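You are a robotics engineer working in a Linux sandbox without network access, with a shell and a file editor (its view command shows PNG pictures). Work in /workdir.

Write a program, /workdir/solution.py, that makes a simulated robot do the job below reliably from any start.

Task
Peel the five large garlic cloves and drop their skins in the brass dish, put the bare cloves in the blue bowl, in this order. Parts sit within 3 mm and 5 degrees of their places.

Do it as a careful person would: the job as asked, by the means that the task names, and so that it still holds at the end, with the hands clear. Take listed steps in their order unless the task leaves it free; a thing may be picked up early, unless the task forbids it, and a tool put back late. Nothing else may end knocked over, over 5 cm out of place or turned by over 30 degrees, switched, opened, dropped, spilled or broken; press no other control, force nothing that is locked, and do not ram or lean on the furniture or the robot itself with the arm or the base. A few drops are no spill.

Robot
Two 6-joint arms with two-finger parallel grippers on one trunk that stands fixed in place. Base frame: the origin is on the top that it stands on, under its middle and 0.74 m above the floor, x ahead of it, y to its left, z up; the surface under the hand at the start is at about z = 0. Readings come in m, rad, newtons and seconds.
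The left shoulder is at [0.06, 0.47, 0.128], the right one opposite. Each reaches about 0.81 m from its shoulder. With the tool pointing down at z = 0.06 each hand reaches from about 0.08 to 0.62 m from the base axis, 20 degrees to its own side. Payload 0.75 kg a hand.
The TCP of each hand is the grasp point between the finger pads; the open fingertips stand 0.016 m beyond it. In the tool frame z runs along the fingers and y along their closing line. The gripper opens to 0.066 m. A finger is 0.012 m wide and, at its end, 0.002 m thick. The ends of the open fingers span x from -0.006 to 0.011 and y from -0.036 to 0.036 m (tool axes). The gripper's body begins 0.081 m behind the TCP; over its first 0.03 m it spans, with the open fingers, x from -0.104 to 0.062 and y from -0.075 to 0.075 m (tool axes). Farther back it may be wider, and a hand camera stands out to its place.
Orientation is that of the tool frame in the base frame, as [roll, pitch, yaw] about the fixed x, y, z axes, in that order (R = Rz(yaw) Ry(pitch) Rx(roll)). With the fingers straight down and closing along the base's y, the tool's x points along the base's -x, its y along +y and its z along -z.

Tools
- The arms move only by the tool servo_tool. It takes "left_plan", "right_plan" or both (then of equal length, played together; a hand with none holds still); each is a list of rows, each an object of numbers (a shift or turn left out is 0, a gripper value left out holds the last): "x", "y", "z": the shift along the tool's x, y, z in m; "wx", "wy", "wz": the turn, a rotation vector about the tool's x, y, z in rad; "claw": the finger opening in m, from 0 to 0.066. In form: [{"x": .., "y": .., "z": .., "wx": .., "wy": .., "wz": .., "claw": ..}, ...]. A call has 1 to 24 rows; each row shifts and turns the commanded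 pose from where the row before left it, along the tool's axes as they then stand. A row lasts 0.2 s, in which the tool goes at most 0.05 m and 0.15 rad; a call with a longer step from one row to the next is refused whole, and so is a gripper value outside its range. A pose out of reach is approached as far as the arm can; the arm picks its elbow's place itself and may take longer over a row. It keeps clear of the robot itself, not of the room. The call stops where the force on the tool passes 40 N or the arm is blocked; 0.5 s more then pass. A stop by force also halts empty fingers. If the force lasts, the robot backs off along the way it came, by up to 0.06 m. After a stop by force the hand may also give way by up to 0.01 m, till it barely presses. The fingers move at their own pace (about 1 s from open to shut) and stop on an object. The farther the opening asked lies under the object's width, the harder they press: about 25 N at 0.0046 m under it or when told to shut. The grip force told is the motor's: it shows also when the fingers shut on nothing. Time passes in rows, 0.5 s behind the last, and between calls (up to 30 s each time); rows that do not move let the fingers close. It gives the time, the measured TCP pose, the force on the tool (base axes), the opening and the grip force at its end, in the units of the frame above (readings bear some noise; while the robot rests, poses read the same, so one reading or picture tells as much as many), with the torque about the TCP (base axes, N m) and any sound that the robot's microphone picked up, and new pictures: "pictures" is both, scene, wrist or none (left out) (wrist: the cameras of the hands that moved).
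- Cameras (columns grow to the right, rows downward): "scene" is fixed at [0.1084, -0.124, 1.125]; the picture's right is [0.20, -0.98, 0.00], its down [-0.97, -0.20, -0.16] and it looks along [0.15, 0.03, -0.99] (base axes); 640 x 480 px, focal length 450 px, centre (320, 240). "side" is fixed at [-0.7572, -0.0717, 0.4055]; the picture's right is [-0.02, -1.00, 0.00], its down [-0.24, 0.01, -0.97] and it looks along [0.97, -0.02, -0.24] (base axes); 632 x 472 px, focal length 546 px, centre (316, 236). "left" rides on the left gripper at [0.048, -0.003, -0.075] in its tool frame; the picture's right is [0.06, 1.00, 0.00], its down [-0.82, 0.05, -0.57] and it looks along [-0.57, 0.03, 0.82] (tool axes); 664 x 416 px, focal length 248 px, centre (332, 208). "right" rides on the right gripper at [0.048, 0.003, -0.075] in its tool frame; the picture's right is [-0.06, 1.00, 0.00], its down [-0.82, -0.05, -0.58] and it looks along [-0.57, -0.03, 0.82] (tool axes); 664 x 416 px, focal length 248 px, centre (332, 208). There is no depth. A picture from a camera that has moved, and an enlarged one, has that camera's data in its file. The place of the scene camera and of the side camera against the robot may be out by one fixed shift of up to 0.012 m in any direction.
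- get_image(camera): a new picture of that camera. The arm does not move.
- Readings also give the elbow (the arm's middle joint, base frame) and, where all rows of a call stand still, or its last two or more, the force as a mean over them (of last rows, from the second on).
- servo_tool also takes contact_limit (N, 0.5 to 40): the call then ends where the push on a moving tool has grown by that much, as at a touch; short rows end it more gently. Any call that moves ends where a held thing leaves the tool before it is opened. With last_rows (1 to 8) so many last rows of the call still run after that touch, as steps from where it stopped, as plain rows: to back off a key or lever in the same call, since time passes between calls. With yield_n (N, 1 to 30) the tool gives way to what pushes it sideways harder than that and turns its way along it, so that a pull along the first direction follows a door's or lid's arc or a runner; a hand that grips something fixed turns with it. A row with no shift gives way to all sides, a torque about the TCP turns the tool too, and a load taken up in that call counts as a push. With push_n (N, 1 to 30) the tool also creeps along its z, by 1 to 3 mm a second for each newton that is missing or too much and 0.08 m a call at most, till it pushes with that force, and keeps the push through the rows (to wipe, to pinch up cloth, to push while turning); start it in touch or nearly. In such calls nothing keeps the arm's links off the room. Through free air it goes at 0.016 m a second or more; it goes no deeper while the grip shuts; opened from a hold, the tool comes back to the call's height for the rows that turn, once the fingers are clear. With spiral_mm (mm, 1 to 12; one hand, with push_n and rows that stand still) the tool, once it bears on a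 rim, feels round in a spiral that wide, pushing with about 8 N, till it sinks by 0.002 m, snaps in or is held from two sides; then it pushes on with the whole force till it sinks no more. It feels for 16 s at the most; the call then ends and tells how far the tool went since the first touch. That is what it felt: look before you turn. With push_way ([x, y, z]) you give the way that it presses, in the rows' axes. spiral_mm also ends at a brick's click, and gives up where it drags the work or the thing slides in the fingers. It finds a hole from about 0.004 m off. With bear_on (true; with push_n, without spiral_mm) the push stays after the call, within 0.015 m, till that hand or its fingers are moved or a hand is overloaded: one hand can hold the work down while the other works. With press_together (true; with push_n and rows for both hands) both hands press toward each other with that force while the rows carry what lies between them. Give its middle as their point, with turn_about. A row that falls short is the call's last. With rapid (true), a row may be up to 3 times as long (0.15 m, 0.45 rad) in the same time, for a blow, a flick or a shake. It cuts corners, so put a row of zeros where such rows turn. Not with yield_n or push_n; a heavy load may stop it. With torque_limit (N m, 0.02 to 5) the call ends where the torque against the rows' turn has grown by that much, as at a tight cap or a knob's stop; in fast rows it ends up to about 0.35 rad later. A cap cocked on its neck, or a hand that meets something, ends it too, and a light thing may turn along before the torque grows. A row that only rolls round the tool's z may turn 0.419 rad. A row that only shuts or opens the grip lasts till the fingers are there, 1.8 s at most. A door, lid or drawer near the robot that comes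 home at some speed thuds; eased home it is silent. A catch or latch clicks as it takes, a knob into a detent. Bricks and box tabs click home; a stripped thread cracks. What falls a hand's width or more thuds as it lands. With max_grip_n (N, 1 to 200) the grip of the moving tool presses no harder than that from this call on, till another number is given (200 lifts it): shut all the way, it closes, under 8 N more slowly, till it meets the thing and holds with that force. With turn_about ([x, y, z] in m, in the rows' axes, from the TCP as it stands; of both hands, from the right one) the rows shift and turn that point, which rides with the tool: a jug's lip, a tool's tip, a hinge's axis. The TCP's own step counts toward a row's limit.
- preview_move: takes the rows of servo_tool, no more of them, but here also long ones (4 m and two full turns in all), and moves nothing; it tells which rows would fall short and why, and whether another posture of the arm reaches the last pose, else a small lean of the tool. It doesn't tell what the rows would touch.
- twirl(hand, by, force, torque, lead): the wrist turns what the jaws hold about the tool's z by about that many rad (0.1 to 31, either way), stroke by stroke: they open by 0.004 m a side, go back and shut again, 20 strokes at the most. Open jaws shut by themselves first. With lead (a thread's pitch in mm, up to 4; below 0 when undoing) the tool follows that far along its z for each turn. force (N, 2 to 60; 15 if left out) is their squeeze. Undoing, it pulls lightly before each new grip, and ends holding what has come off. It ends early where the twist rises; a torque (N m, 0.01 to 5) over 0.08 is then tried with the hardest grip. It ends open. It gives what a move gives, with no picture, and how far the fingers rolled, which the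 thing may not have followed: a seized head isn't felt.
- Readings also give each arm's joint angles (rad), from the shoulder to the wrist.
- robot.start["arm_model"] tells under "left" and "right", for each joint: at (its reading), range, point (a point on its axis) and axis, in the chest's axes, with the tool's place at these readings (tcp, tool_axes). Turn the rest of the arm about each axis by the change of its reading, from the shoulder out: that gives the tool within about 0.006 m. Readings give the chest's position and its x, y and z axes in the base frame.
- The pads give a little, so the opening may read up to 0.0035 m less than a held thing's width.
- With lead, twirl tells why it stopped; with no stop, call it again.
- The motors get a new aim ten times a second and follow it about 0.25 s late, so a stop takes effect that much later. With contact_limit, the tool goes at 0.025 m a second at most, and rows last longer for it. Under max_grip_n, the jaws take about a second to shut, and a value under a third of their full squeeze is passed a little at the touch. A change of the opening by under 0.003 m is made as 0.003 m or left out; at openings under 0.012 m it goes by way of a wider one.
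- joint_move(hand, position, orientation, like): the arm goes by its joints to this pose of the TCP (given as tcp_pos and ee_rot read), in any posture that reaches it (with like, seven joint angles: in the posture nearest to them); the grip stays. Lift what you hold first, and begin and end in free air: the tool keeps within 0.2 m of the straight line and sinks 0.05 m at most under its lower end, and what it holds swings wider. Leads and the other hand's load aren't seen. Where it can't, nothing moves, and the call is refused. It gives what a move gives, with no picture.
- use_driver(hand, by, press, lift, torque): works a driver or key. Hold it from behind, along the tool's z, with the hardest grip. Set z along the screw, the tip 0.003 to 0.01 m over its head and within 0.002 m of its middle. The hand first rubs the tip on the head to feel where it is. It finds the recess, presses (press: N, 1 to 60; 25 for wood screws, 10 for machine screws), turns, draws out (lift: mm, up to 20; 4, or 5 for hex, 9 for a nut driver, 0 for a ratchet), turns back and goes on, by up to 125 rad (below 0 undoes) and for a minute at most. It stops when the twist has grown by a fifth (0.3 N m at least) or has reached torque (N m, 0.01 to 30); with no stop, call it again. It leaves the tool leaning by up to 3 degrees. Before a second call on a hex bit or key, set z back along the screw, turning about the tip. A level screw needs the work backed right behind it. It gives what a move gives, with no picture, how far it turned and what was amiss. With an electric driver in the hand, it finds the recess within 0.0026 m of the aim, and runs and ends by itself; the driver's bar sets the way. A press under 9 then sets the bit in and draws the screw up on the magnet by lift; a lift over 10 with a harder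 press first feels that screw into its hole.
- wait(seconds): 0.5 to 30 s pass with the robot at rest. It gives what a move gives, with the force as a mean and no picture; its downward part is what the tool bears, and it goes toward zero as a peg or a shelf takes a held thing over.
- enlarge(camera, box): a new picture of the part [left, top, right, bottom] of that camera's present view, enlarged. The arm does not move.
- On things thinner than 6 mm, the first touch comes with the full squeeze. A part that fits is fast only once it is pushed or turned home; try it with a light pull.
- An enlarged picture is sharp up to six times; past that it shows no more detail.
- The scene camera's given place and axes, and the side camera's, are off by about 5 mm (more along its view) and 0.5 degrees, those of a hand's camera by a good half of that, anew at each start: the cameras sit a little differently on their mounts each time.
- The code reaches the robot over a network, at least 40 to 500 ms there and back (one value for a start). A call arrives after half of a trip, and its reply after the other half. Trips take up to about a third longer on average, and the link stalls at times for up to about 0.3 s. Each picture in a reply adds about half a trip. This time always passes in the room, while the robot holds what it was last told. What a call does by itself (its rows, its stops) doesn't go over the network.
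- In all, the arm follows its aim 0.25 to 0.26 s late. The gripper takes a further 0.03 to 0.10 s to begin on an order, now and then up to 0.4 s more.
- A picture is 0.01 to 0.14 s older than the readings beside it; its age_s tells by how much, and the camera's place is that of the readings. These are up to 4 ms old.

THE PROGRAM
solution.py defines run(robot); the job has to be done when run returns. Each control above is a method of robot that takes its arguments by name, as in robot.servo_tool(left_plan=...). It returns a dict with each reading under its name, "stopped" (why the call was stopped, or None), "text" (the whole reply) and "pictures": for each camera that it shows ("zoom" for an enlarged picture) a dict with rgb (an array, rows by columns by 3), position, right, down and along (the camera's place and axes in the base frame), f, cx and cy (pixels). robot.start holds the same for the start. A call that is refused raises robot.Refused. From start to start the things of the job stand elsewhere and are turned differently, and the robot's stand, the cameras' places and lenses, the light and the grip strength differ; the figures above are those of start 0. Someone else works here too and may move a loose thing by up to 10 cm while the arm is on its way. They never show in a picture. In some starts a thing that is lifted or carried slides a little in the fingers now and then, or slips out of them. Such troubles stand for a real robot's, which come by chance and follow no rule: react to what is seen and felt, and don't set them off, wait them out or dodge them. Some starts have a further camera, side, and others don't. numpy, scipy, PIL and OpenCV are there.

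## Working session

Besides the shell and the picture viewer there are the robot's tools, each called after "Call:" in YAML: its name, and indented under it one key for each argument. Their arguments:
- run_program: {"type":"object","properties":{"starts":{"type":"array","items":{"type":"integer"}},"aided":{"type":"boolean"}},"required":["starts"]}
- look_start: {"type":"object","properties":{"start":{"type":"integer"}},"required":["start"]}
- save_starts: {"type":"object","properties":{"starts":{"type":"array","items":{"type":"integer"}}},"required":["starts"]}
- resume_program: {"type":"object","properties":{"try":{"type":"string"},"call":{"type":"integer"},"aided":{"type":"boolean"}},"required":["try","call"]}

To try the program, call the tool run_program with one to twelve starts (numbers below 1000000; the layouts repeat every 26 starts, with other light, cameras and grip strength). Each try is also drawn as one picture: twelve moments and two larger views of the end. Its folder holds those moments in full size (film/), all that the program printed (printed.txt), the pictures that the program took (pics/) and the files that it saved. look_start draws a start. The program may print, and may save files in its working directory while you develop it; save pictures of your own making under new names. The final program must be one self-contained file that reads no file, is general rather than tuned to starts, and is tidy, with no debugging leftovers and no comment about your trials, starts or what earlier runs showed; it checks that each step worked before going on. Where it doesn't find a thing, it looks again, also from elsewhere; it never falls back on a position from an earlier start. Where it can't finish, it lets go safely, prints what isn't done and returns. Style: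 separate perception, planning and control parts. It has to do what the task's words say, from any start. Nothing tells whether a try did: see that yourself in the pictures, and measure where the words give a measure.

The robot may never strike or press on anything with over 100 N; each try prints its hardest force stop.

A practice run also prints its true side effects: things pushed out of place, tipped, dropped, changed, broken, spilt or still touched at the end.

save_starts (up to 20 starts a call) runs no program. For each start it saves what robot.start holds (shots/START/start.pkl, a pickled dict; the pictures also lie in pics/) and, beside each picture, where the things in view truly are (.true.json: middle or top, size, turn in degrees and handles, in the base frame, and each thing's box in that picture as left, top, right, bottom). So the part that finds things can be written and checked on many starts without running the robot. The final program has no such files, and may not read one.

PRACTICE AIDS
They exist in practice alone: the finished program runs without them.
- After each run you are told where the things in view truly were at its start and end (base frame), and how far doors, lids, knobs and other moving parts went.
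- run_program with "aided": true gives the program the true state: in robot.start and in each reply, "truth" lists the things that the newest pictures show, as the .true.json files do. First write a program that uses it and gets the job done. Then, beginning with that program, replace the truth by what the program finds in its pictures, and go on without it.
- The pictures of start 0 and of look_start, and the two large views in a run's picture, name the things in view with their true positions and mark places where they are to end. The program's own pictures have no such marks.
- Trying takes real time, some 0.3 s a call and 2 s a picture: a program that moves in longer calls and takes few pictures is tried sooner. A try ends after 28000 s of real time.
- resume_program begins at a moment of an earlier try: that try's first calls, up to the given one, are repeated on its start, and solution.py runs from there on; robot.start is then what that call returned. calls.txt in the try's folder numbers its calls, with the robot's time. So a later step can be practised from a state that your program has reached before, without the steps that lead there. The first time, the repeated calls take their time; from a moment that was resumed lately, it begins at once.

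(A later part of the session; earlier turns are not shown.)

Call:
run_program:
  starts: [1]
  aided: true

```text
start 1: the program ran to its end; ended at 0 s after 3 calls; force stops 0; side effects: none; picture: runs/003_start1/film.png
truly, at the start (base frame, m): large clove skin middle [0.021, 0.163, 0.01], turned -109.0 degrees; large clove skin middle [0.071, 0.101, 0.01], turned -24.0 degrees; large clove skin middle [0.138, 0.131, 0.01], turned 28.0 degrees; large clove skin middle [0.136, 0.209, 0.01], turned 116.0 degrees; large clove skin middle [0.061, 0.227, 0.01], turned -177.0 degrees; large garlic clove middle [0.036, 0.159, 0.012], turned -109.0 degrees; large garlic clove middle [0.077, 0.116, 0.012], turned -24.0 degrees; large garlic clove middle [0.13, 0.144, 0.012], turned 28.0 degrees; large garlic clove middle [0.122, 0.202, 0.012], turned 115.0 degrees; large garlic clove middle [0.064, 0.212, 0.012], turned -177.0 degrees; brass dish middle [0.12, -0.24, 0.021], turned -90.0 degrees; steel plate middle [0.086, 0.167, 0.007], turned -91.0 degrees
truly, at the end (base frame, m): large clove skin middle [0.021, 0.163, 0.01], turned -109.0 degrees; large clove skin middle [0.071, 0.101, 0.01], turned -24.0 degrees; large clove skin middle [0.138, 0.131, 0.01], turned 28.0 degrees; large clove skin middle [0.136, 0.209, 0.01], turned 116.0 degrees; large clove skin middle [0.061, 0.227, 0.01], turned -177.0 degrees; large garlic clove middle [0.036, 0.159, 0.012], turned -109.0 degrees; large garlic clove middle [0.077, 0.116, 0.012], turned -24.0 degrees; large garlic clove middle [0.13, 0.144, 0.012], turned 28.0 degrees; large garlic clove middle [0.122, 0.202, 0.012], turned 115.0 degrees; large garlic clove middle [0.064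, 0.212, 0.012], turned -177.0 degrees; brass dish middle [0.12, -0.24, 0.021], turned -90.0 degrees; steel plate middle [0.086, 0.167, 0.007], turned -91.0 degrees
and cy of its own
{'position': array([ 0.1764, -0.2451,  1.0913]), 'right': array([0.5651, 0.825 , 0.    ]), 'down': array([ 0.8001, -0.548 , -0.244 ]), 'along': array([-0.2013,  0.1379, -0.9698]), 'f': 3297.0, 'cx': -525.0, 'cy': 340.0, 'age_s': 0.048, 'rgb': (480, 640, 3)}
4.92 times; it has an f, cx and cy of its own
{'position': array([0.2193, 0.8207, 0.4087]), 'right': array([-0.9856,  0.1688,  0.    ]), 'down': array([ 0.0504,  0.2941, -0.9544]), 'along': array([-0.1611, -0.9407, -0.2984]), 'f': 3188.0, 'cx': 227.5, 'cy': -540.8, 'age_s': 0.032, 'rgb': (472, 632, 3)}
['Refused', 'start']
{'stopped': None, 'text': 'every row is in reach', 'every row is in reach': '', 'truth': [{'name': 'large clove skin', 'centre': [0.021, 0.163, 0.01], 'size': [0.022, 0.019, 0.038], 'yaw': -109.0, 'tilt': 98, 'foot_top_z': [-0.006, 0.027]}, {'name': 'large clove skin', 'centre': [0.071, 0.101, 0.01], 'size': [0.022, 0.019, 0.038], 'yaw': -24.0, 'tilt': 98, 'foot_top_z': [-0.006, 0.027]}, {'name': 'large clove skin', 'centre': [0.138, 0.131, 0.01], 'size': [0.022, 0.019, 0.038], 'yaw': 28.0, 'tilt': 98, 'foot_top_z': [-0.006, 0.027]}, {'name': 'large clove skin', 'centre': [0.136, 0.209, 0.01], 'size': [0.022, 0.019, 0.038], 'yaw': 116.0, 'tilt': 98, 'foot_top_z': [-0.006, 0.027]}, {'name': 'large clove skin', 'centre': [0.061, 0.227, 0.01], 'size': [0.022, 0.019, 0.038], 'yaw': -177.0, 'tilt': 98, 'foot_top_z': [-0.006, 0.027]}, {'name': 'large garlic clove', 'centre': [0.036, 0.159, 0.012], 'size': [0.02, 0.018, 0.036], 'yaw': -109.0, 'tilt': 99, 'foot_top_z': [-0.003, 0.028]}, {'name': 'large garlic clove', 'centre':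 [0.077, 0.116, 0.012], 'size': [0.02, 0.018, 0.036], 'yaw': -24.0, 'tilt': 99, 'foot_top_z': [-0.003, 0.028]}, {'name': 'large garlic clove', 'centre': [0.13, 0.144, 0.012], 'size': [0.02, 0.018, 0.036], 'yaw': 28.0, 'tilt': 99, 'foot_top_z': [-0.003, 0.028]}, {'name': 'large garlic clove', 'centre': [0.122, 0.202, 0.012], 'size': [0.02, 0.018, 0.036], 'yaw': 115.0, 'tilt': 99, 'foot_top_z': [-0.003, 0.028]}, {'name': 'large garlic clove', 'centre': [0.064, 0.212, 0.012], 'size': [0.02, 0.018, 0.036], 'yaw': -177.0, 'tilt': 99, 'foot_top_z': [-0.003, 0.028]}, {'name': 'brass dish', 'centre': [0.12, -0.24, 0.021], 'size': [0.136, 0.133, 0.041], 'yaw': -90.0, 'tilt': 0, 'foot_top_z': [0.0, 0.041]}, {'name': 'steel plate', 'centre': [0.086, 0.167, 0.007], 'size': [0.21, 0.207, 0.014], 'yaw': -91.0, 'tilt': 0, 'foot_top_z': [0.0, 0.014]}], 'pictures': {}}
```

```bash
cd /workdir; ls -R runs/003_start1; cat runs/003_start1/calls.txt; python3 -c "
from PIL import Image
import glob
f=sorted(glob.glob('runs/003_start1/pics/*zoom*.png'))
W=Image.new('RGB',(1280,480))
for i,a in enumerate(f): W.paste(Image.open(a),(640*i,0))
W.save('w/a.png')"
```

```text
runs/003_start1:
calls.txt
film
film.png
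pics
printed.txt
solution.py

runs/003_start1/film:
00_0s.png
01_0s.png
02_0s.png
03_0s.png
04_0s.png
05_0s.png
06_0s.png
07_0s.png
08_0s.png
09_0s.png
10_0s.png
11_0s.png

runs/003_start1/pics:
000_left.json
000_left.png
000_right.json
000_right.png
000_scene.json
000_scene.png
000_side.json
000_side.png
001_zoom.json
001_zoom.png
002_zoom.json
002_zoom.png
1 0.1 s enlarge
2 0.1 s enlarge
3 0.2 s preview_move
```

View /workdir/w/a.png

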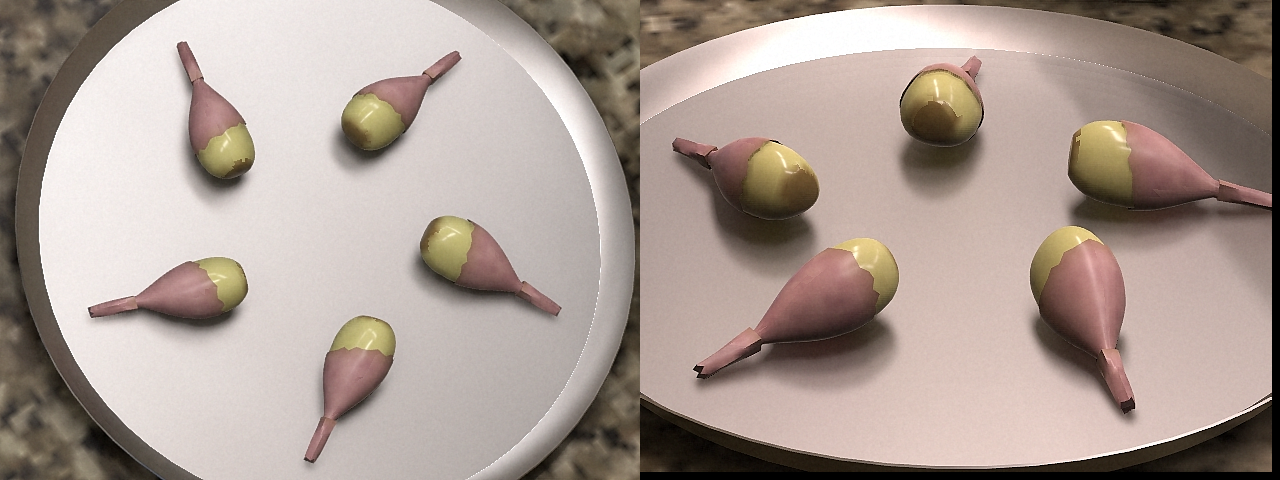

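```bash
cd /workdir; cat > solution.py <<'EOF'
import numpy as np, pickle
from scipy.spatial.transform import Rotation as Rot
LOG=[]
def pose(r,h): return np.array(r[h+'_tcp_pos']), Rot.from_euler('xyz',r[h+'_ee_rot']).as_matrix()
def down(az):
    x=np.array([np.cos(az),np.sin(az),0]); z=np.array([0,0,-1.]); return np.column_stack([x,np.cross(z,x),z])
def run(robot):
    s=robot.start
    th=s['truth']
    cmd=list(pose(s,'left'))
    def go(p,R,claw=None,pics=None,hold=0):
        p0,R0=cmd
        rv=Rot.from_matrix(R0.T@R).as_rotvec()
        n=max(1,int(np.ceil(max(np.linalg.norm(p-p0)/0.03,np.linalg.norm(rv)/0.14))))
        rows=[];Rk=R0
        for k in range(n):
            d=Rk.T@(p-p0)/n
            row=dict(x=d[0],y=d[1],z=d[2],wx=rv[0]/n,wy=rv[1]/n,wz=rv[2]/n)
            if claw is not None: row['claw']=claw
            rows.append({a:float(b) for a,b in row.items()}); Rk=Rk@Rot.from_rotvec(rv/n).as_matrix()
        rows+= [{'x':0.}]*hold
        kw={'pictures':pics} if pics else {}
        r=robot.servo_tool(left_plan=rows,**kw)
        cmd[:]=[p,R]
        pm,Rm=pose(r,'left')
        print(f"t={r['time']} err mm",np.round((pm-p)*1e3,1),'deg',np.round(np.degrees(Rot.from_matrix(Rm@R.T).as_rotvec()),1),r['left_force'],r['left_finger_gap'],r['stopped'])
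        LOG.append((p,R,r))
        return r
    cl=[t for t in th if t['name']=='large garlic clove']; sk=[t for t in th if 'skin' in t['name']]
    c=np.array(cl[0]['centre']); a=np.array(sk[0]['centre'])-c; az=np.arctan2(a[1],a[0])
    print(c,az)
    R=down(az)
    p=c.copy(); p[2]=0.15
    r=go(p,R,pics='both'); print(r['text'])
    go(p,R); go(p,R,hold=5)
    for d in ([0.002,0,0],[0.002,0,0],[0.002,0,0],[-0.002,0,0],[-0.002,0,0],[-0.002,0,0],[0,0.002,0],[0,0.002,0],[0,0.002,0],[0,-0.002,0],[0,-0.002,0],[0,-0.002,0],[0,0,0.002],[0,0,0.002],[0,0,0.002],[0,0,-0.002],[0,0,-0.002],[0,0,-0.002]):
        p=p+np.array(d); print(d,end=' '); go(p,R)
    for z in (0.10,0.07,0.05):
        p=p.copy();p[2]=z
        go(p,R,pics='wrist',hold=2,claw=0.04)
    r=robot.enlarge(camera='left',box=[232,40,432,165]); LOG.append((p,R,r))
    for cam in ('scene','side'):
        pp=s['pictures'][cam]; d=p+[0,0,0.05]-pp['position']; z=d@pp['along']
        u=np.array([pp['cx']+pp['f']*(d@pp['right'])/z, pp['cy']+pp['f']*(d@pp['down'])/z])
        r=robot.enlarge(camera=cam,box=[int(u[0]-100),int(u[1]-75),int(u[0]+100),int(u[1]+75)])
    p=p.copy();p[2]=0.15
    go(p,R,pics='wrist',hold=6,claw=0.0)
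    go(p,R,pics='wrist',hold=6,claw=0.02)
    pickle.dump(LOG,open('log.pkl','wb'))
EOF
```

```text
(no output)
```

Call:
run_program:
  starts: [0]
  aided: true

```text
start 0: the program ran to its end; ended at 30 s after 29 calls; force stops 0; side effects: none; picture: runs/004_start0/film.png
truly, at the start (base frame, m): large clove skin middle [0.067, 0.191, 0.01], turned -113.0 degrees; large clove skin middle [0.113, 0.126, 0.01], turned -28.0 degrees; large clove skin middle [0.181, 0.151, 0.01], turned 24.0 degrees; large clove skin middle [0.185, 0.229, 0.01], turned 111.0 degrees; large clove skin middle [0.112, 0.253, 0.01], turned 179.0 degrees; large garlic clove middle [0.082, 0.186, 0.012], turned -113.0 degrees; large garlic clove middle [0.119, 0.141, 0.012], turned -28.0 degrees; large garlic clove middle [0.174, 0.165, 0.012], turned 24.0 degrees; large garlic clove middle [0.171, 0.222, 0.012], turned 111.0 degrees; large garlic clove middle [0.113, 0.237, 0.012], turned 179.0 degrees; brass dish middle [0.12, -0.24, 0.021], turned -90.0 degrees; steel plate middle [0.132, 0.19, 0.007], turned -96.0 degrees
truly, at the end (base frame, m): large clove skin middle [0.067, 0.191, 0.01], turned -113.0 degrees; large clove skin middle [0.113, 0.126, 0.01], turned -28.0 degrees; large clove skin middle [0.181, 0.151, 0.01], turned 24.0 degrees; large clove skin middle [0.185, 0.229, 0.01], turned 111.0 degrees; large clove skin middle [0.112, 0.253, 0.01], turned 179.0 degrees; large garlic clove middle [0.082, 0.186, 0.012], turned -113.0 degrees; large garlic clove middle [0.119, 0.141, 0.012], turned -28.0 degrees; large garlic clove middle [0.174, 0.165, 0.012], turned 24.0 degrees; large garlic clove middle [0.171, 0.222, 0.012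], turned 111.0 degrees; large garlic clove middle [0.113, 0.237, 0.012], turned 179.0 degrees; steel plate middle [0.132, 0.19, 0.007], turned -96.0 degrees; peeling bowl middle [0.24, -0.05, 0.04], turned -90.0 degrees; brass dish middle [0.12, -0.24, 0.021], turned -90.0 degrees
 -0.066, 0.0, 1.731, -0.002, 1.491, -0.003]
right_elbow: [0.0999, -0.4698, 0.4311]
left joints allow a turn about the tool's z of: [4.189, -1.745]
chest position: [0.0, -0.0001, 0.1279]
chest axes: [[1.0, 0.0, 0.0], [0.0, 1.0, 0.0], [0.0, 0.0, 1.0]]
t=4.1 err mm [ 2.3  4.5 -2.2] deg [ 1.  -0.5  0.1] [0.0, 4.5, -0.8] 0.066 None
t=5.9 err mm [ 2.3  4.5 -2.2] deg [ 1.  -0.5  0.1] [-0.1, 4.9, -0.7] 0.066 None
[0.002, 0, 0] t=6.7 err mm [ 0.5  4.2 -2.2] deg [ 0.9 -0.6  0.1] [0.2, 4.2, 0.9] 0.066 None
[0.002, 0, 0] t=7.5 err mm [-0.1  4.  -2.4] deg [ 0.9 -0.5  0.1] [-0.5, 4.1, -0.4] 0.066 None
[0.002, 0, 0] t=8.3 err mm [ 0.4  3.1 -2.3] deg [ 0.8 -0.6  0.1] [-1.2, 4.7, -0.7] 0.066 None
[-0.002, 0, 0] t=9.2 err mm [ 2.4  3.1 -2.2] deg [ 0.8 -0.6  0.1] [-1.4, 3.4, -1.3] 0.066 None
[-0.002, 0, 0] t=10.0 err mm [ 2.9  2.8 -2. ] deg [ 0.8 -0.6  0.2] [1.2, 2.2, 0.6] 0.066 None
[-0.002, 0, 0] t=10.8 err mm [ 2.8  2.7 -2.2] deg [ 0.8 -0.6  0.2] [0.5, 2.5, 0.2] 0.066 None
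[0, 0.002, 0] t=11.6 err mm [ 2.4  0.7 -2.2] deg [ 0.8 -0.6  0.2] [1.3, -3.5, 1.1] 0.066 None
[0, 0.002, 0] t=12.4 err mm [ 1.9  0.3 -3.6] deg [ 1.1 -0.5  0.2] [0.1, -5.3, 0.8] 0.066 None
[0, 0.002, 0] t=13.2 err mm [ 1.8  0.  -3.5] deg [ 1.  -0.5  0.2] [0.1, -5.6, 0.9] 0.066 None
[0, -0.002, 0] t=14.0 err mm [ 1.9  2.  -3.4] deg [ 1.  -0.5  0.2] [0.6, -1.2, -0.7] 0.066 None
[0, -0.002, 0] t=14.8 err mm [ 1.9  3.8 -3.2] deg [ 1.  -0.5  0.2] [-0.5, 4.5, -0.7] 0.066 None
[0, -0.002, 0] t=15.6 err mm [ 2.1  4.5 -2.7] deg [ 0.9 -0.6  0.2] [0.4, 5.1, -0.6] 0.066 None
[0, 0, 0.002] t=16.4 err mm [ 1.7  3.1 -3.2] deg [ 0.5 -0.6  0.2] [0.9, 5.2, -1.8] 0.066 None
[0, 0, 0.002] t=17.2 err mm [ 1.9  2.8 -4.4] deg [ 0.6 -0.5  0.2] [0.4, 4.5, -2.8] 0.066 None
[0, 0, 0.002] t=18.0 err mm [ 1.6  2.6 -4.2] deg [ 0.8 -0.6  0.2] [-0.3, 3.6, -4.0] 0.066 None
[0, 0, -0.002] t=18.8 err mm [ 1.6  2.6 -2.2] deg [ 0.8 -0.6  0.2] [0.1, 1.7, 0.4] 0.066 None
[0, 0, -0.002] t=19.6 err mm [ 1.8  1.6 -0.1] deg [ 0.5 -0.6  0.2] [0.2, 0.6, 2.1] 0.066 None
[0, 0, -0.002] t=20.4 err mm [1.8 0.9 1.1] deg [ 0.3 -0.6  0.2] [-0.1, -1.1, 3.4] 0.066 None
t=21.9 err mm [1.2 1.5 1.4] deg [ 0.  -0.6  0.1] [1.1, 0.0, 3.9] 0.0401 None
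t=23.1 err mm [1.  1.4 0.7] deg [ 0.1 -0.6  0.1] [-1.3, -1.0, 2.5] 0.0401 None
t=24.4 err mm [2.  1.2 1.2] deg [ 0.  -0.6  0.1] [-0.3, 0.0, 2.8] 0.0401 None
t=27.5 err mm [ 2.1  1.6 -7. ] deg [ 1.1 -0.7  0.2] [0.9, -1.4, -4.0] 0.0 None
t=30.0 err mm [ 1.1  1.7 -6.9] deg [ 1.2 -0.7  0.3] [0.7, -0.5, -3.3] 0.0201 None
```

```bash
cd /workdir; cat > mont.py <<'EOF'
import sys
from PIL import Image, ImageDraw
def mont(files,out,cols=3,scale=1.0):
    ims=[Image.open(f).convert('RGB') for f in files]
    w=int(max(i.width for i in ims)*scale);h=int(max(i.height for i in ims)*scale)
    W=Image.new('RGB',(w*min(cols,len(ims)),h*((len(ims)+cols-1)//cols)))
    for k,(i,f) in enumerate(zip(ims,files)):
        i=i.resize((int(i.width*scale),int(i.height*scale)),Image.LANCZOS)
        ImageDraw.Draw(i).text((3,3),f.split('/')[-1],fill=(0,255,0))
        W.paste(i,(w*(k%cols),h*(k//cols)))
    W.save(out)
if __name__=='__main__':
    mont(sys.argv[3:],'w/a.png',int(sys.argv[1]),float(sys.argv[2]))
EOF
ls runs/004_start0 runs/004_start0/pics; head -24 runs/004_start0/printed.txt; python3 mont.py 3 0.9 $(ls runs/004_start0/pics/*.png | grep -v 000_ | grep -v right| grep -v side)
```

```text
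runs/004_start0:
calls.txt
film
film.png
log.pkl
pics
printed.txt
solution.py

runs/004_start0/pics:
000_left.json
000_left.png
000_right.json
000_right.png
000_scene.json
000_scene.png
000_side.json
000_side.png
001_left.json
001_left.png
001_scene.json
001_scene.png
025_left.json
025_left.png
026_left.json
026_left.png
027_left.json
027_left.png
028_zoom.json
028_zoom.png
029_zoom.json
029_zoom.png
031_zoom.json
031_zoom.png
032_left.json
032_left.png
033_left.json
033_left.png
[0.082 0.186 0.012] 2.819842099193151
t=3.2 err mm [ 2.3  4.8 -2. ] deg [ 1.  -0.5  0.1] [-1.2, 4.8, -1.2] 0.066 None
time: 3.2
left_tcp_pos: [0.0843, 0.1908, 0.148]
left_ee_rot: [3.123, 0.003, 2.822]
left_force: [-1.2, 4.8, -1.2]
left_wrist_torque: [0.23, 0.04, -0.01]
left_finger_gap: 0.066
left_grip_force: 0.0
left_joint angles: [1.492, -0.209, 0.0, 2.072, -0.01, 1.295, 1.175]
left_elbow: [0.06, 0.4742, 0.434]
right_tcp_pos: [0.3954, -0.47, 0.2032]
right_ee_rot: [3.141, -0.014, -3.138]
right_force: [1.7, 0.4, 0.4]
right_wrist_torque: [-0.07, 0.12, 0.01]
right_finger_gap: 0.066
right_grip_force: 0.0
right_joint angles: [0.002, -0.066, 0.0, 1.731, -0.002, 1.491, -0.003]
right_elbow: [0.0999, -0.4698, 0.4311]
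left joints allow a turn about the tool's z of: [4.189, -1.745]
chest position: [0.0, -0.0001, 0.1279]
chest axes: [[1.0, 0.0, 0.0], [0.0, 1.0, 0.0], [0.0, 0.0, 1.0]]
t=4.1 err mm [ 2.3  4.5 -2.2] deg [ 1.  -0.5  0.1] [0.0, 4.5, -0.8] 0.066 None
t=5.9 err mm [ 2.3  4.5 -2.2] deg [ 1.  -0.5  0.1] [-0.1, 4.9, -0.7] 0.066 None
```

View /workdir/w/a.png

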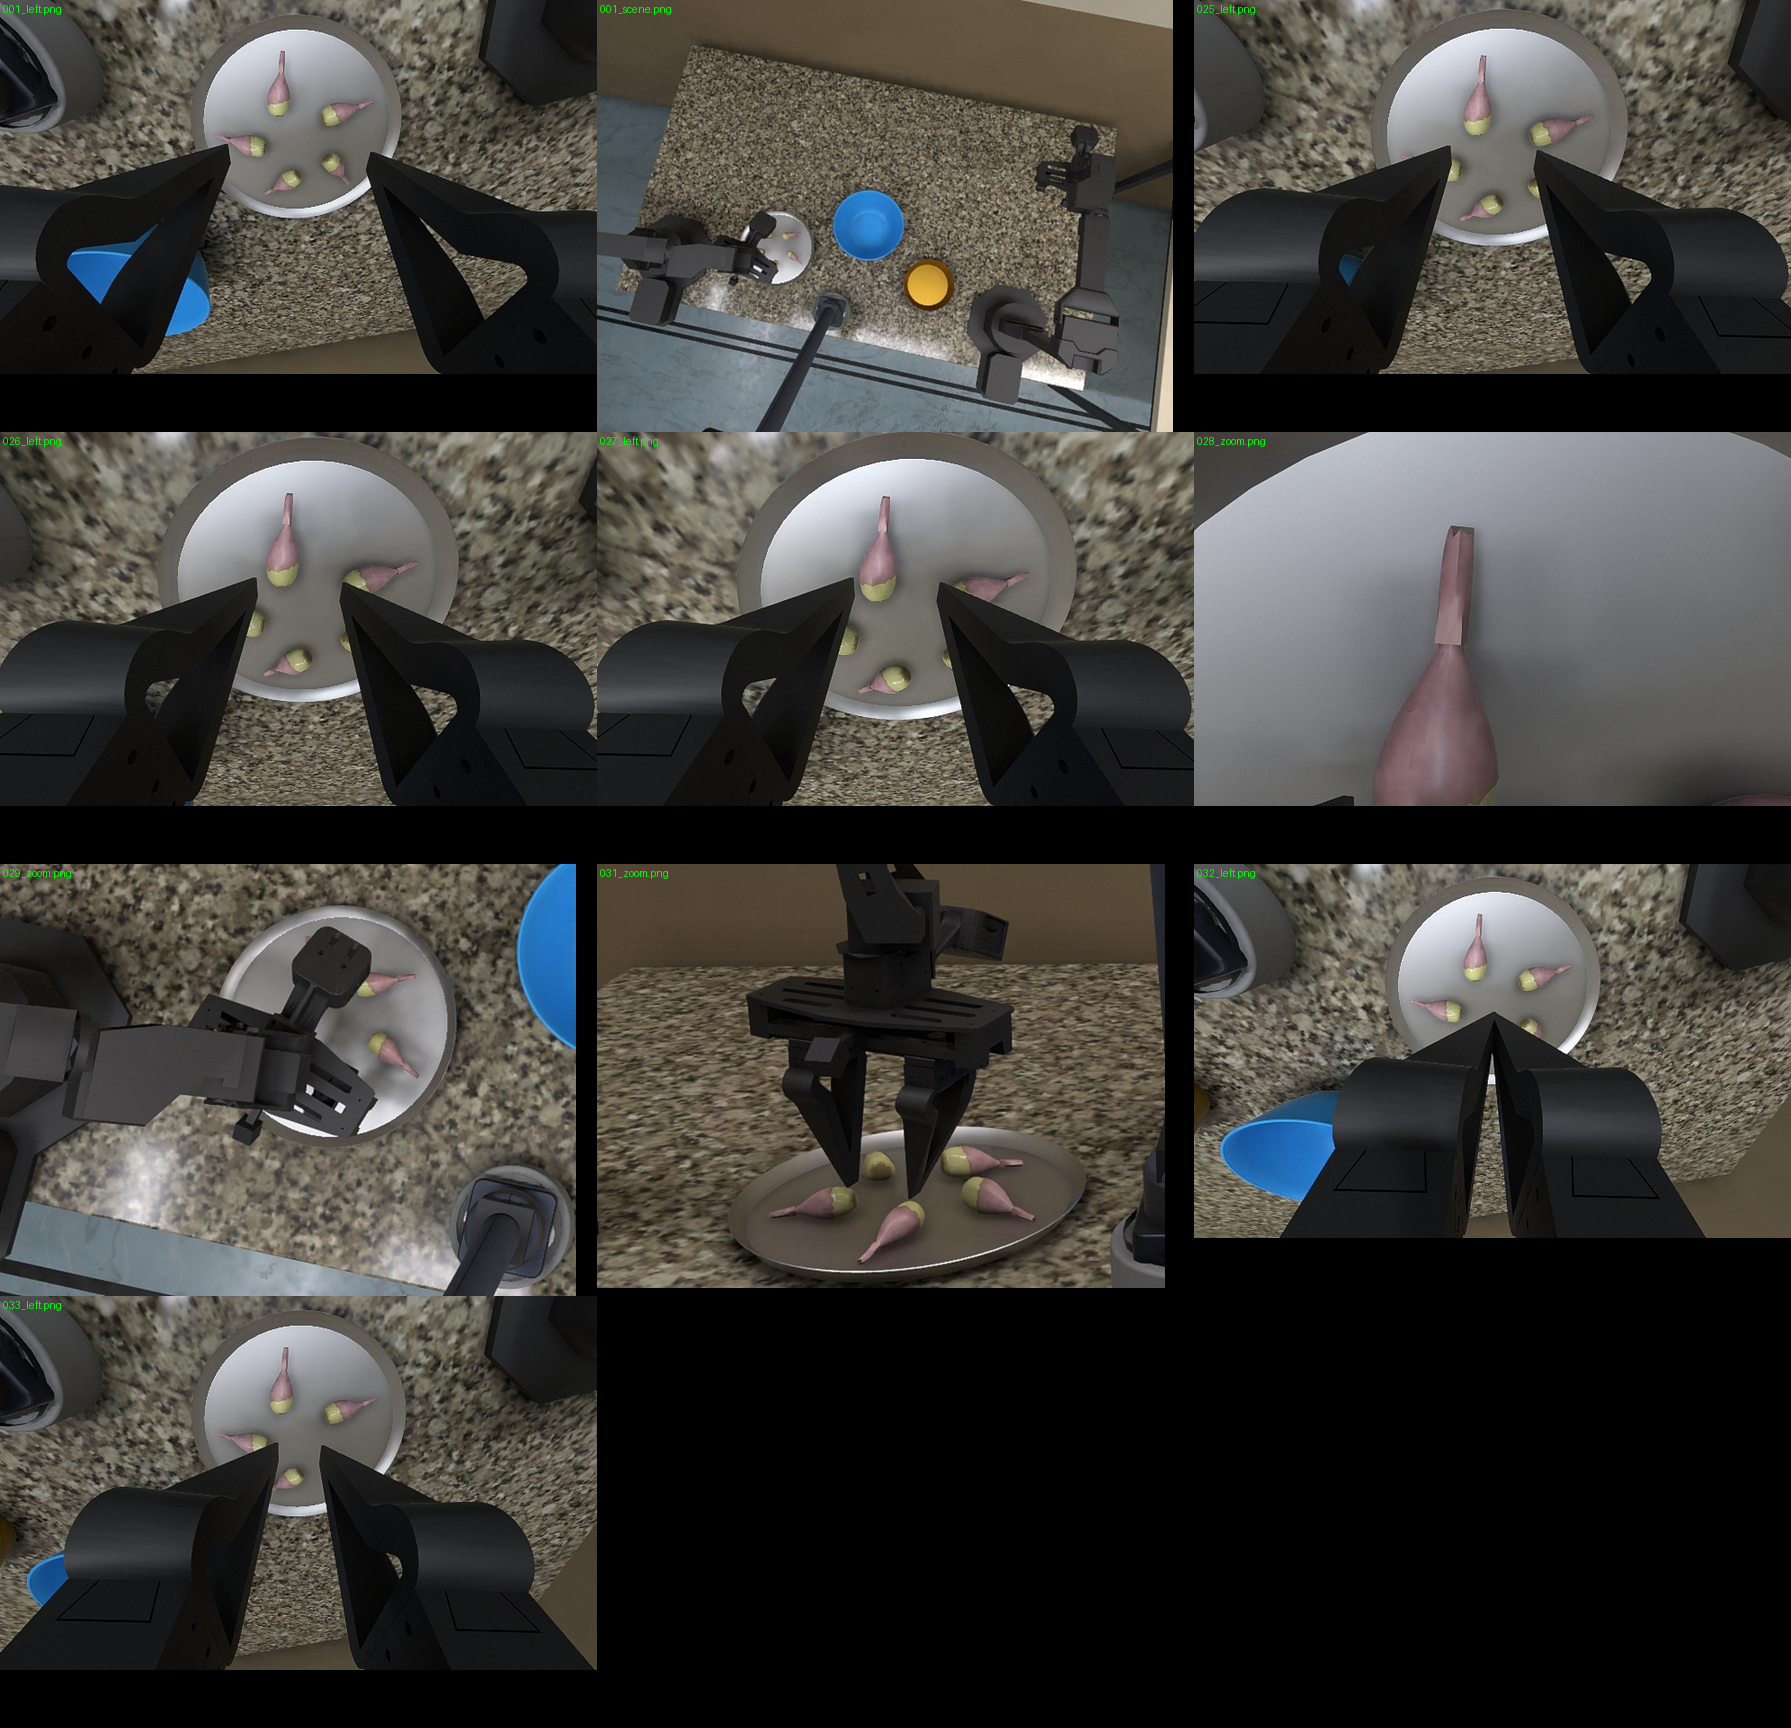

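```bash
cd /workdir; cat > base0.py <<'EOF'
import numpy as np, pickle
from scipy.spatial.transform import Rotation as Rot
LOG=[]
def pose(r,h): return np.array(r[h+'_tcp_pos']), Rot.from_euler('xyz',r[h+'_ee_rot']).as_matrix()
def down(az,lean=0):
    x=np.array([np.cos(az),np.sin(az),0]); z=np.array([0,0,-1.]); return np.column_stack([x,np.cross(z,x),z])@Rot.from_rotvec([0,lean,0]).as_matrix()
def proj(p, X):
    d=np.array(X)-p['position']; z=d@p['along']
    return np.array([p['cx']+p['f']*(d@p['right'])/z, p['cy']+p['f']*(d@p['down'])/z])
class H:
    def __init__(s,robot,h):
        s.robot=robot;s.h=h;s.p,s.R=pose(robot.start,h);s.r=robot.start
    def go(s,p,R=None,claw=None,pics=None,hold=0,step=0.03,quiet=False,**kw):
        if R is None: R=s.R
        p=np.array(p,float)
        p0,R0=s.p,s.R
        rv=Rot.from_matrix(R0.T@R).as_rotvec()
        n=max(1,int(np.ceil(max(np.linalg.norm(p-p0)/step,np.linalg.norm(rv)/0.14))))
        rows=[];Rk=R0
        for k in range(n):
            d=Rk.T@(p-p0)/n
            row=dict(x=d[0],y=d[1],z=d[2],wx=rv[0]/n,wy=rv[1]/n,wz=rv[2]/n)
            if claw is not None: row['claw']=claw
            rows.append({a:float(b) for a,b in row.items()}); Rk=Rk@Rot.from_rotvec(rv/n).as_matrix()
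        rows+= [{'x':0.}]*hold
        while len(rows)>24:
            s.robot.servo_tool(**{s.h+'_plan':rows[:24]},**kw); rows=rows[24:]
        if pics: kw['pictures']=pics
        r=s.robot.servo_tool(**{s.h+'_plan':rows},**kw)
        s.p,s.R=p,R; s.r=r
        pm,Rm=pose(r,s.h)
        if not quiet: print(s.h,f"t={r['time']} p",pm,"err mm",np.round((pm-p)*1e3,1),'deg',np.round(np.degrees(Rot.from_matrix(Rm@R.T).as_rotvec()),1),r[s.h+'_force'],r[s.h+'_finger_gap'],r[s.h+'_grip_force'],r['stopped'],np.round(r[s.h+'_joint angles'],2))
        LOG.append(('go',s.h,p,R,r))
        return r
    def settle(s,p,n=6,tol=0.0006):
        for k in range(n):
            e=np.array(p)-pose(s.r,s.h)[0]
            if np.linalg.norm(e)<tol: break
            s.go(s.p+e,quiet=True)
        print('settle',k,np.round((pose(s.r,s.h)[0]-p)*1e3,1))
def zoom(robot,cam,u,k,tag=''):
    p=robot.start['pictures'][cam]; h,w=p['rgb'].shape[:2]
    a,b=w/k/2,h/k/2
    x=np.clip(u[0],a,w-a);y=np.clip(u[1],b,h-b)
    r=robot.enlarge(camera=cam,box=[int(x-a),int(y-b),int(x+a),int(y+b)]); LOG.append(('zoom',cam,tag,None,r)); return r
EOF
cat base0.py > solution.py; cat >> solution.py <<'EOF'
def run(robot):
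    s=robot.start; th=s['truth']; L=H(robot,'left')
    cl=[t for t in th if t['name']=='large garlic clove']; sk=[t for t in th if 'skin' in t['name']]
    pl=[t for t in th if 'plate' in t['name']][0]
    sd=s['pictures']['side']; sc=s['pictures']['scene']
    zoom(robot,'scene',proj(sc,pl['centre']),5.5)
    zoom(robot,'side',proj(sd,pl['centre']),5.5)
    p=np.array([0.25,0.2,0.15]); d=p-sd['position']; az=np.arctan2(d[1],d[0])-np.pi/2
    L.go(p,down(az),claw=0.066,hold=3)
    zoom(robot,'side',proj(sd,p+[0,0,0.02]),6,'prof')
    zoom(robot,'side',proj(sd,p+[0,0,0.08]),2.5,'prof')
    L.go(p,down(az-np.pi/2),claw=0.02,hold=5)
    zoom(robot,'side',proj(sd,p+[0,0,0.02]),6,'front')
    c=np.array(pl['centre'])
    for i in (0,2):
        c=np.array(cl[i]['centre']); a=np.array(sk[i]['centre'])-c; az=np.arctan2(a[1],a[0])
        p=c+[0,0,0.035]
        L.go(c+[0,0,0.1],down(az if i==0 else az+np.pi),claw=0.04)
        L.go(p,claw=0.04,hold=3,pics='wrist')
        zoom(robot,'left',[332,150],2.5)
        L.go(p+[0,0,0.02],claw=0.0,hold=6)
        zoom(robot,'left',[332,190],6)
        L.go(p+[0,0,0.02],claw=0.015,hold=4)
        zoom(robot,'left',[332,190],6)
        L.go(c+[0,0,0.1],claw=0.04)
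    pickle.dump(LOG,open('log.pkl','wb'))
EOF
```

```text
(no output)
```

Call:
run_program:
  starts: [1]
  aided: true

```text
start 1: the program ran to its end; ended at 25 s after 23 calls; force stops 0; side effects: none; picture: runs/005_start1/film.png
truly, at the start (base frame, m): large clove skin middle [0.021, 0.163, 0.01], turned -109.0 degrees; large clove skin middle [0.071, 0.101, 0.01], turned -24.0 degrees; large clove skin middle [0.138, 0.131, 0.01], turned 28.0 degrees; large clove skin middle [0.136, 0.209, 0.01], turned 116.0 degrees; large clove skin middle [0.061, 0.227, 0.01], turned -177.0 degrees; large garlic clove middle [0.036, 0.159, 0.012], turned -109.0 degrees; large garlic clove middle [0.077, 0.116, 0.012], turned -24.0 degrees; large garlic clove middle [0.13, 0.144, 0.012], turned 28.0 degrees; large garlic clove middle [0.122, 0.202, 0.012], turned 115.0 degrees; large garlic clove middle [0.064, 0.212, 0.012], turned -177.0 degrees; brass dish middle [0.12, -0.24, 0.021], turned -90.0 degrees; steel plate middle [0.086, 0.167, 0.007], turned -91.0 degrees
truly, at the end (base frame, m): large clove skin middle [0.021, 0.163, 0.01], turned -109.0 degrees; large clove skin middle [0.071, 0.101, 0.01], turned -24.0 degrees; large clove skin middle [0.138, 0.131, 0.01], turned 28.0 degrees; large clove skin middle [0.136, 0.209, 0.01], turned 116.0 degrees; large clove skin middle [0.061, 0.227, 0.01], turned -177.0 degrees; large garlic clove middle [0.036, 0.159, 0.012], turned -109.0 degrees; large garlic clove middle [0.077, 0.116, 0.012], turned -24.0 degrees; large garlic clove middle [0.13, 0.144, 0.012], turned 28.0 degrees; large garlic clove middle [0.122, 0.202, 0.012], turned 115.0 degrees; large garlic clove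 middle [0.064, 0.212, 0.012], turned -177.0 degrees; steel plate middle [0.086, 0.167, 0.007], turned -91.0 degrees; peeling bowl middle [0.24, -0.05, 0.04], turned -90.0 degrees; brass dish middle [0.12, -0.24, 0.021], turned -90.0 degrees
left t=2.9 p [0.251  0.1995 0.1531] err mm [ 1.  -0.5  3.1] deg [-0.2 -0.2  0.2] [0.6, -0.3, 3.0] 0.066 0.2 None [ 0.96 -0.06  0.    1.9  -0.    1.3   1.01]
left t=7.0 p [0.2507 0.1998 0.1512] err mm [ 0.7 -0.2  1.2] deg [-0.1 -0.1  0.4] [-1.5, 1.3, 1.4] 0.02 0.2 None [ 0.96 -0.06  0.    1.9  -0.    1.3  -0.56]
left t=9.6 p [0.0386 0.1633 0.11  ] err mm [ 2.6  4.3 -2. ] deg [ 0.6 -0.7 -0.3] [0.0, 3.2, 1.1] 0.0396 0.0 None [ 1.65 -0.08  0.    2.07 -0.01  1.16  1.39]
left t=11.4 p [0.0376 0.1576 0.0477] err mm [ 1.6 -1.4  0.7] deg [ 0.  -0.7 -0.3] [-0.1, -0.5, 2.8] 0.0396 0.1 None [ 1.65  0.04  0.    2.17 -0.01  0.94  1.39]
left t=13.4 p [0.0385 0.1625 0.0583] err mm [ 2.5  3.5 -8.7] deg [ 1.4 -0.9  0.2] [-0.1, -1.2, -4.2] 0.0 21.4 None [ 1.65  0.02  0.    2.15 -0.01  1.    1.4 ]
left t=15.2 p [0.0385 0.1625 0.0583] err mm [ 2.5  3.5 -8.7] deg [ 1.4 -0.9  0.2] [0.4, -1.8, -3.3] 0.0152 0.1 None [ 1.65  0.02  0.    2.15 -0.01  1.    1.4 ]
left t=16.3 p [0.0383 0.1617 0.103 ] err mm [ 2.3  2.7 -9. ] deg [ 1.2 -0.9  0.2] [0.4, -0.8, -3.7] 0.04 0.1 None [ 1.65 -0.06  0.    2.07 -0.02  1.15  1.4 ]
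left t=18.0 p [0.1308 0.1466 0.1097] err mm [ 0.8  2.6 -2.3] deg [ 0.3 -0.5  0.2] [-1.5, 5.9, -1.6] 0.04 0.1 None [ 1.36 -0.01  0.    1.99 -0.01  1.17  0.35]
left t=19.8 p [0.131  0.1439 0.0478] err mm [ 1.  -0.1  0.8] deg [ 0.  -0.4  0.1] [-0.9, 0.2, 2.5] 0.04 0.1 None [ 1.36  0.1   0.    2.09 -0.01  0.96  0.35]
left t=21.8 p [0.1312 0.1476 0.0588] err mm [ 1.2  3.6 -8.2] deg [ 1.5 -0.4  0.1] [-0.4, -0.9, -4.8] 0.0 20.9 None [ 1.36  0.08  0.    2.07 -0.01  1.02  0.35]
left t=23.6 p [0.1312 0.1475 0.0603] err mm [ 1.2  3.5 -6.7] deg [ 1.4 -0.5  0.1] [1.0, -2.5, -2.9] 0.0152 0.0 None [ 1.36  0.08  0.    2.07 -0.01  1.02  0.35]
left t=24.8 p [0.1321 0.1467 0.1034] err mm [ 2.1  2.7 -8.6] deg [ 1.3 -0.5  0.3] [0.8, -0.9, -4.7] 0.04 0.2 None [ 1.36  0.01  0.    1.99 -0.01  1.16  0.35]
```

```bash
cd /workdir; python3 - <<'EOF'
import pickle,numpy as np
from PIL import Image
L=pickle.load(open('runs/005_start1/log.pkl','rb'))
ims=[e[4]['pictures']['zoom']['rgb'] for e in L if e[0]=='zoom']
print(len(ims))
sel=[2,3,4,5,6,7,8,9,10]
W=Image.new('RGB',(664*3,472*3))
for k,i in enumerate(sel):
    im=(255*(ims[i]/255.)**0.6).astype(np.uint8)
    W.paste(Image.fromarray(im),(664*(k%3),472*(k//3)))
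W.save('w/a.png')
EOF
```

```text
11
```

View /workdir/w/a.png

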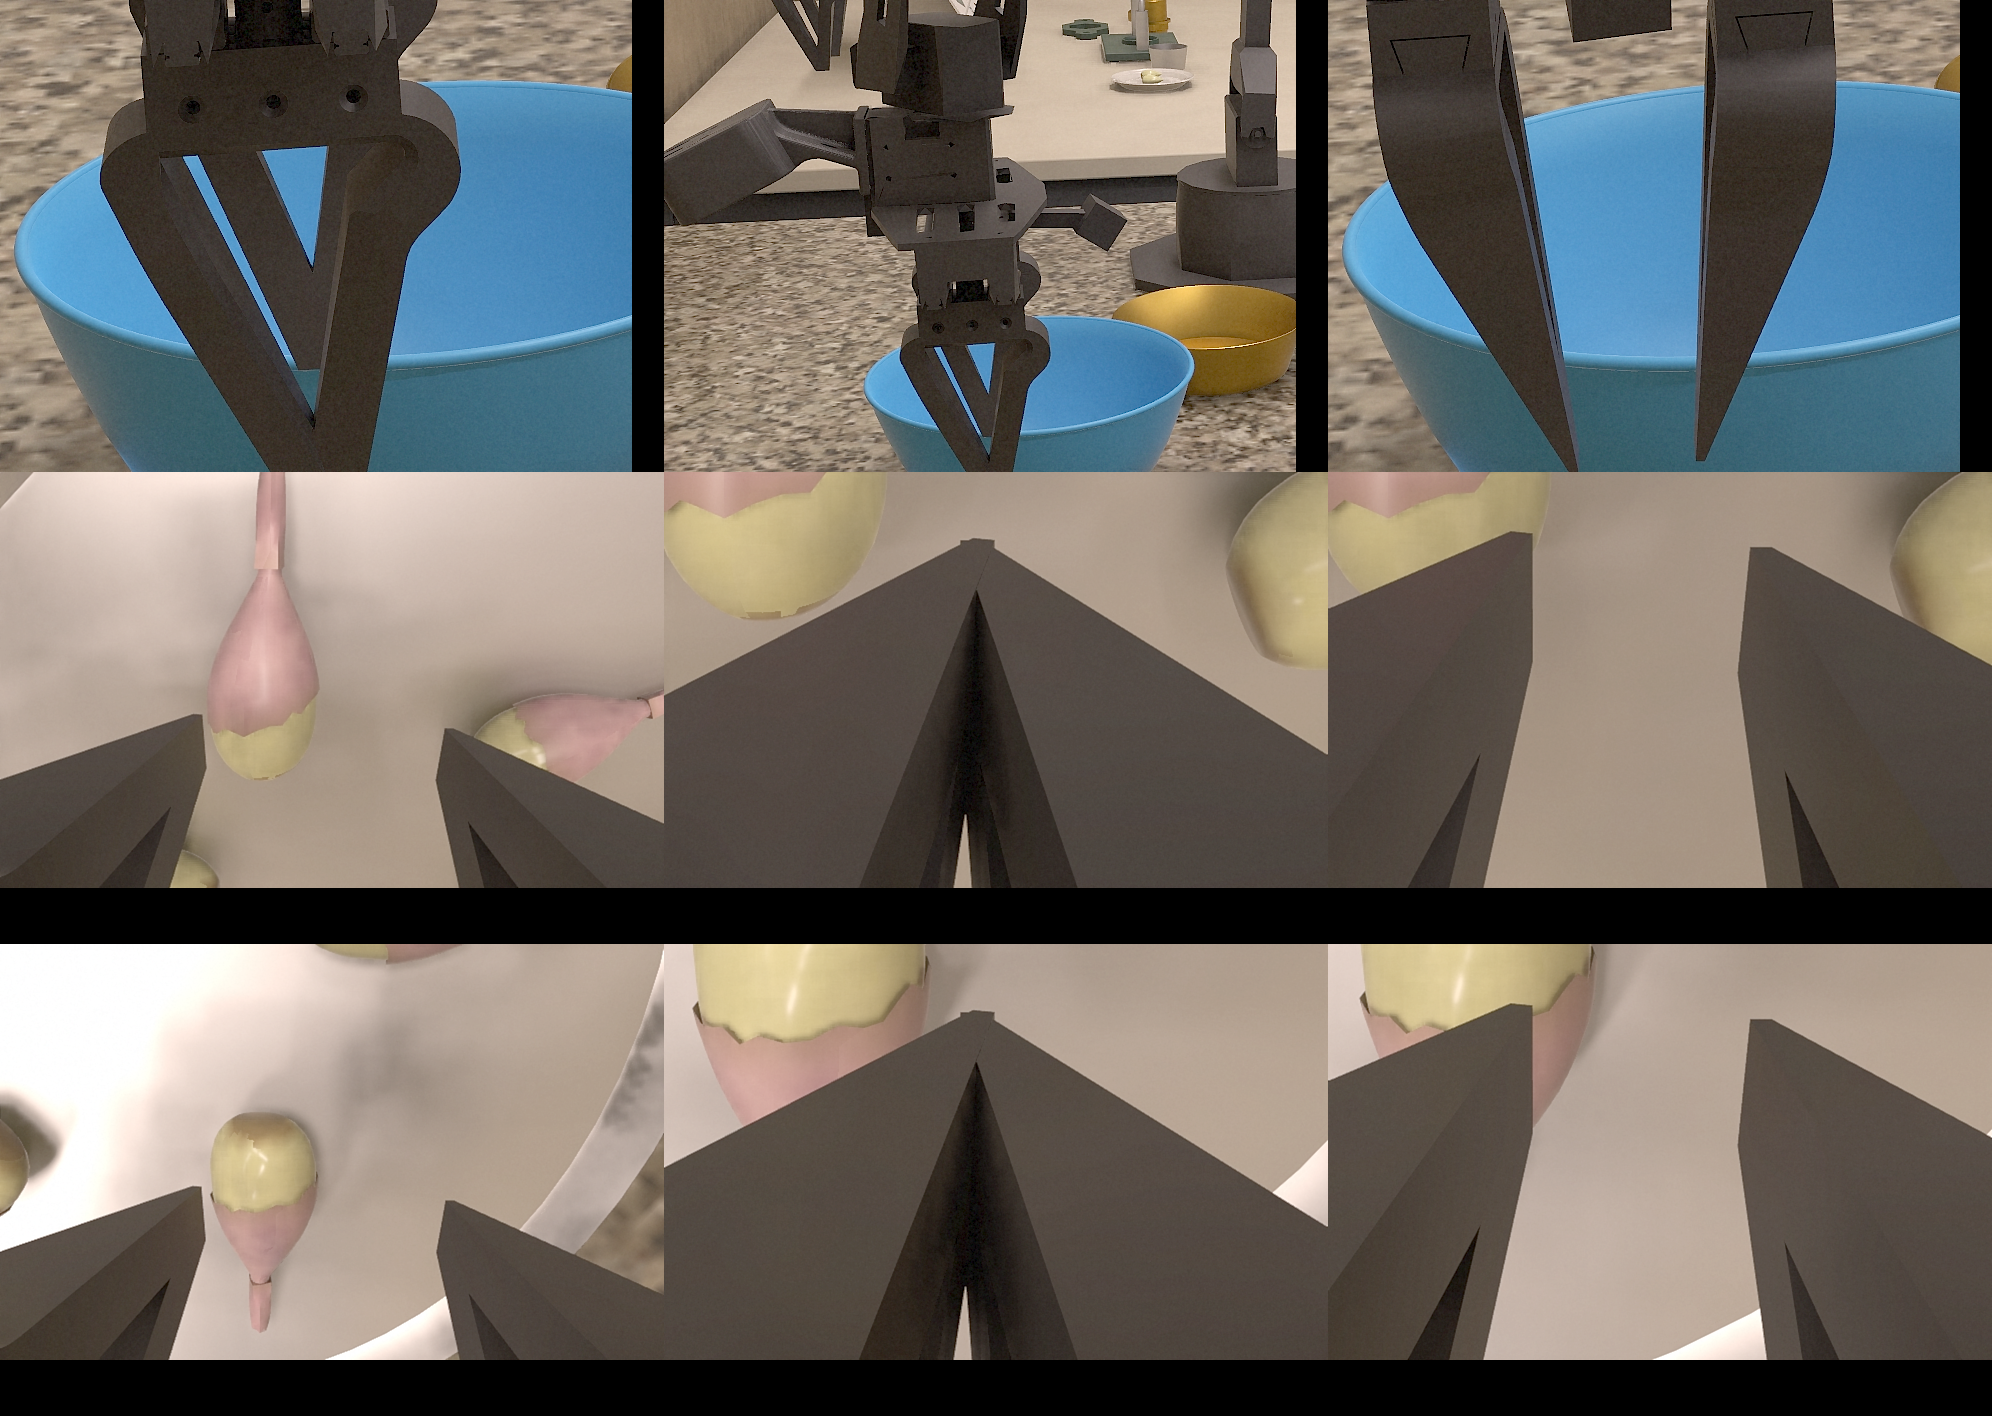

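```bash
cd /workdir; cat base0.py > solution.py; cat >> solution.py <<'EOF'
def run(robot):
    s=robot.start; th=s['truth']; L=H(robot,'left')
    LOG.append(('start',None,None,None,s))
    cl=[t for t in th if t['name']=='large garlic clove']; sk=[t for t in th if 'skin' in t['name']]
    pl=[t for t in th if 'plate' in t['name']][0]
    sc=s['pictures']['scene']
    for cam in ('scene','side'):
        if cam in s['pictures']:
            p=s['pictures'][cam]; d=np.linalg.norm(np.array(pl['centre'])-p['position'])
            zoom(robot,cam,proj(p,pl['centre']),min(6,(480 if cam=='scene' else 640)/(0.22*p['f']/d)),'plate')
    zoom(robot,'left',[332,190],2.5,'fing'); zoom(robot,'right',[332,190],2.5,'fing')
    azs=[np.arctan2(*(np.array(sk[i]['centre'])-cl[i]['centre'])[1::-1]) for i in range(5)]
    azs=[(a+np.pi/2)%(2*np.pi)-np.pi/2 for a in azs]
    order=sorted(range(5),key=lambda i:abs(azs[i]-np.radians(120)))
    for i in order[:2]:
        c=np.array(cl[i]['centre']); az=azs[i]; a=np.array([np.cos(az),np.sin(az),0])
        L.go(c+[0,0,0.09]-0.02*a,down(az),claw=0.066,hold=2,pics='wrist',quiet=True)
        zoom(robot,'left',[332,120],2,'hover')
        L.go(c+[0,0,0.03]-0.017*a,claw=0.04,hold=3,quiet=True)
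        zoom(robot,'left',[332,125],2.2,'near')
        L.go(c+[0,0,0.09],quiet=True)
    pickle.dump(LOG,open('log.pkl','wb'))
EOF
```

```text
(no output)
```

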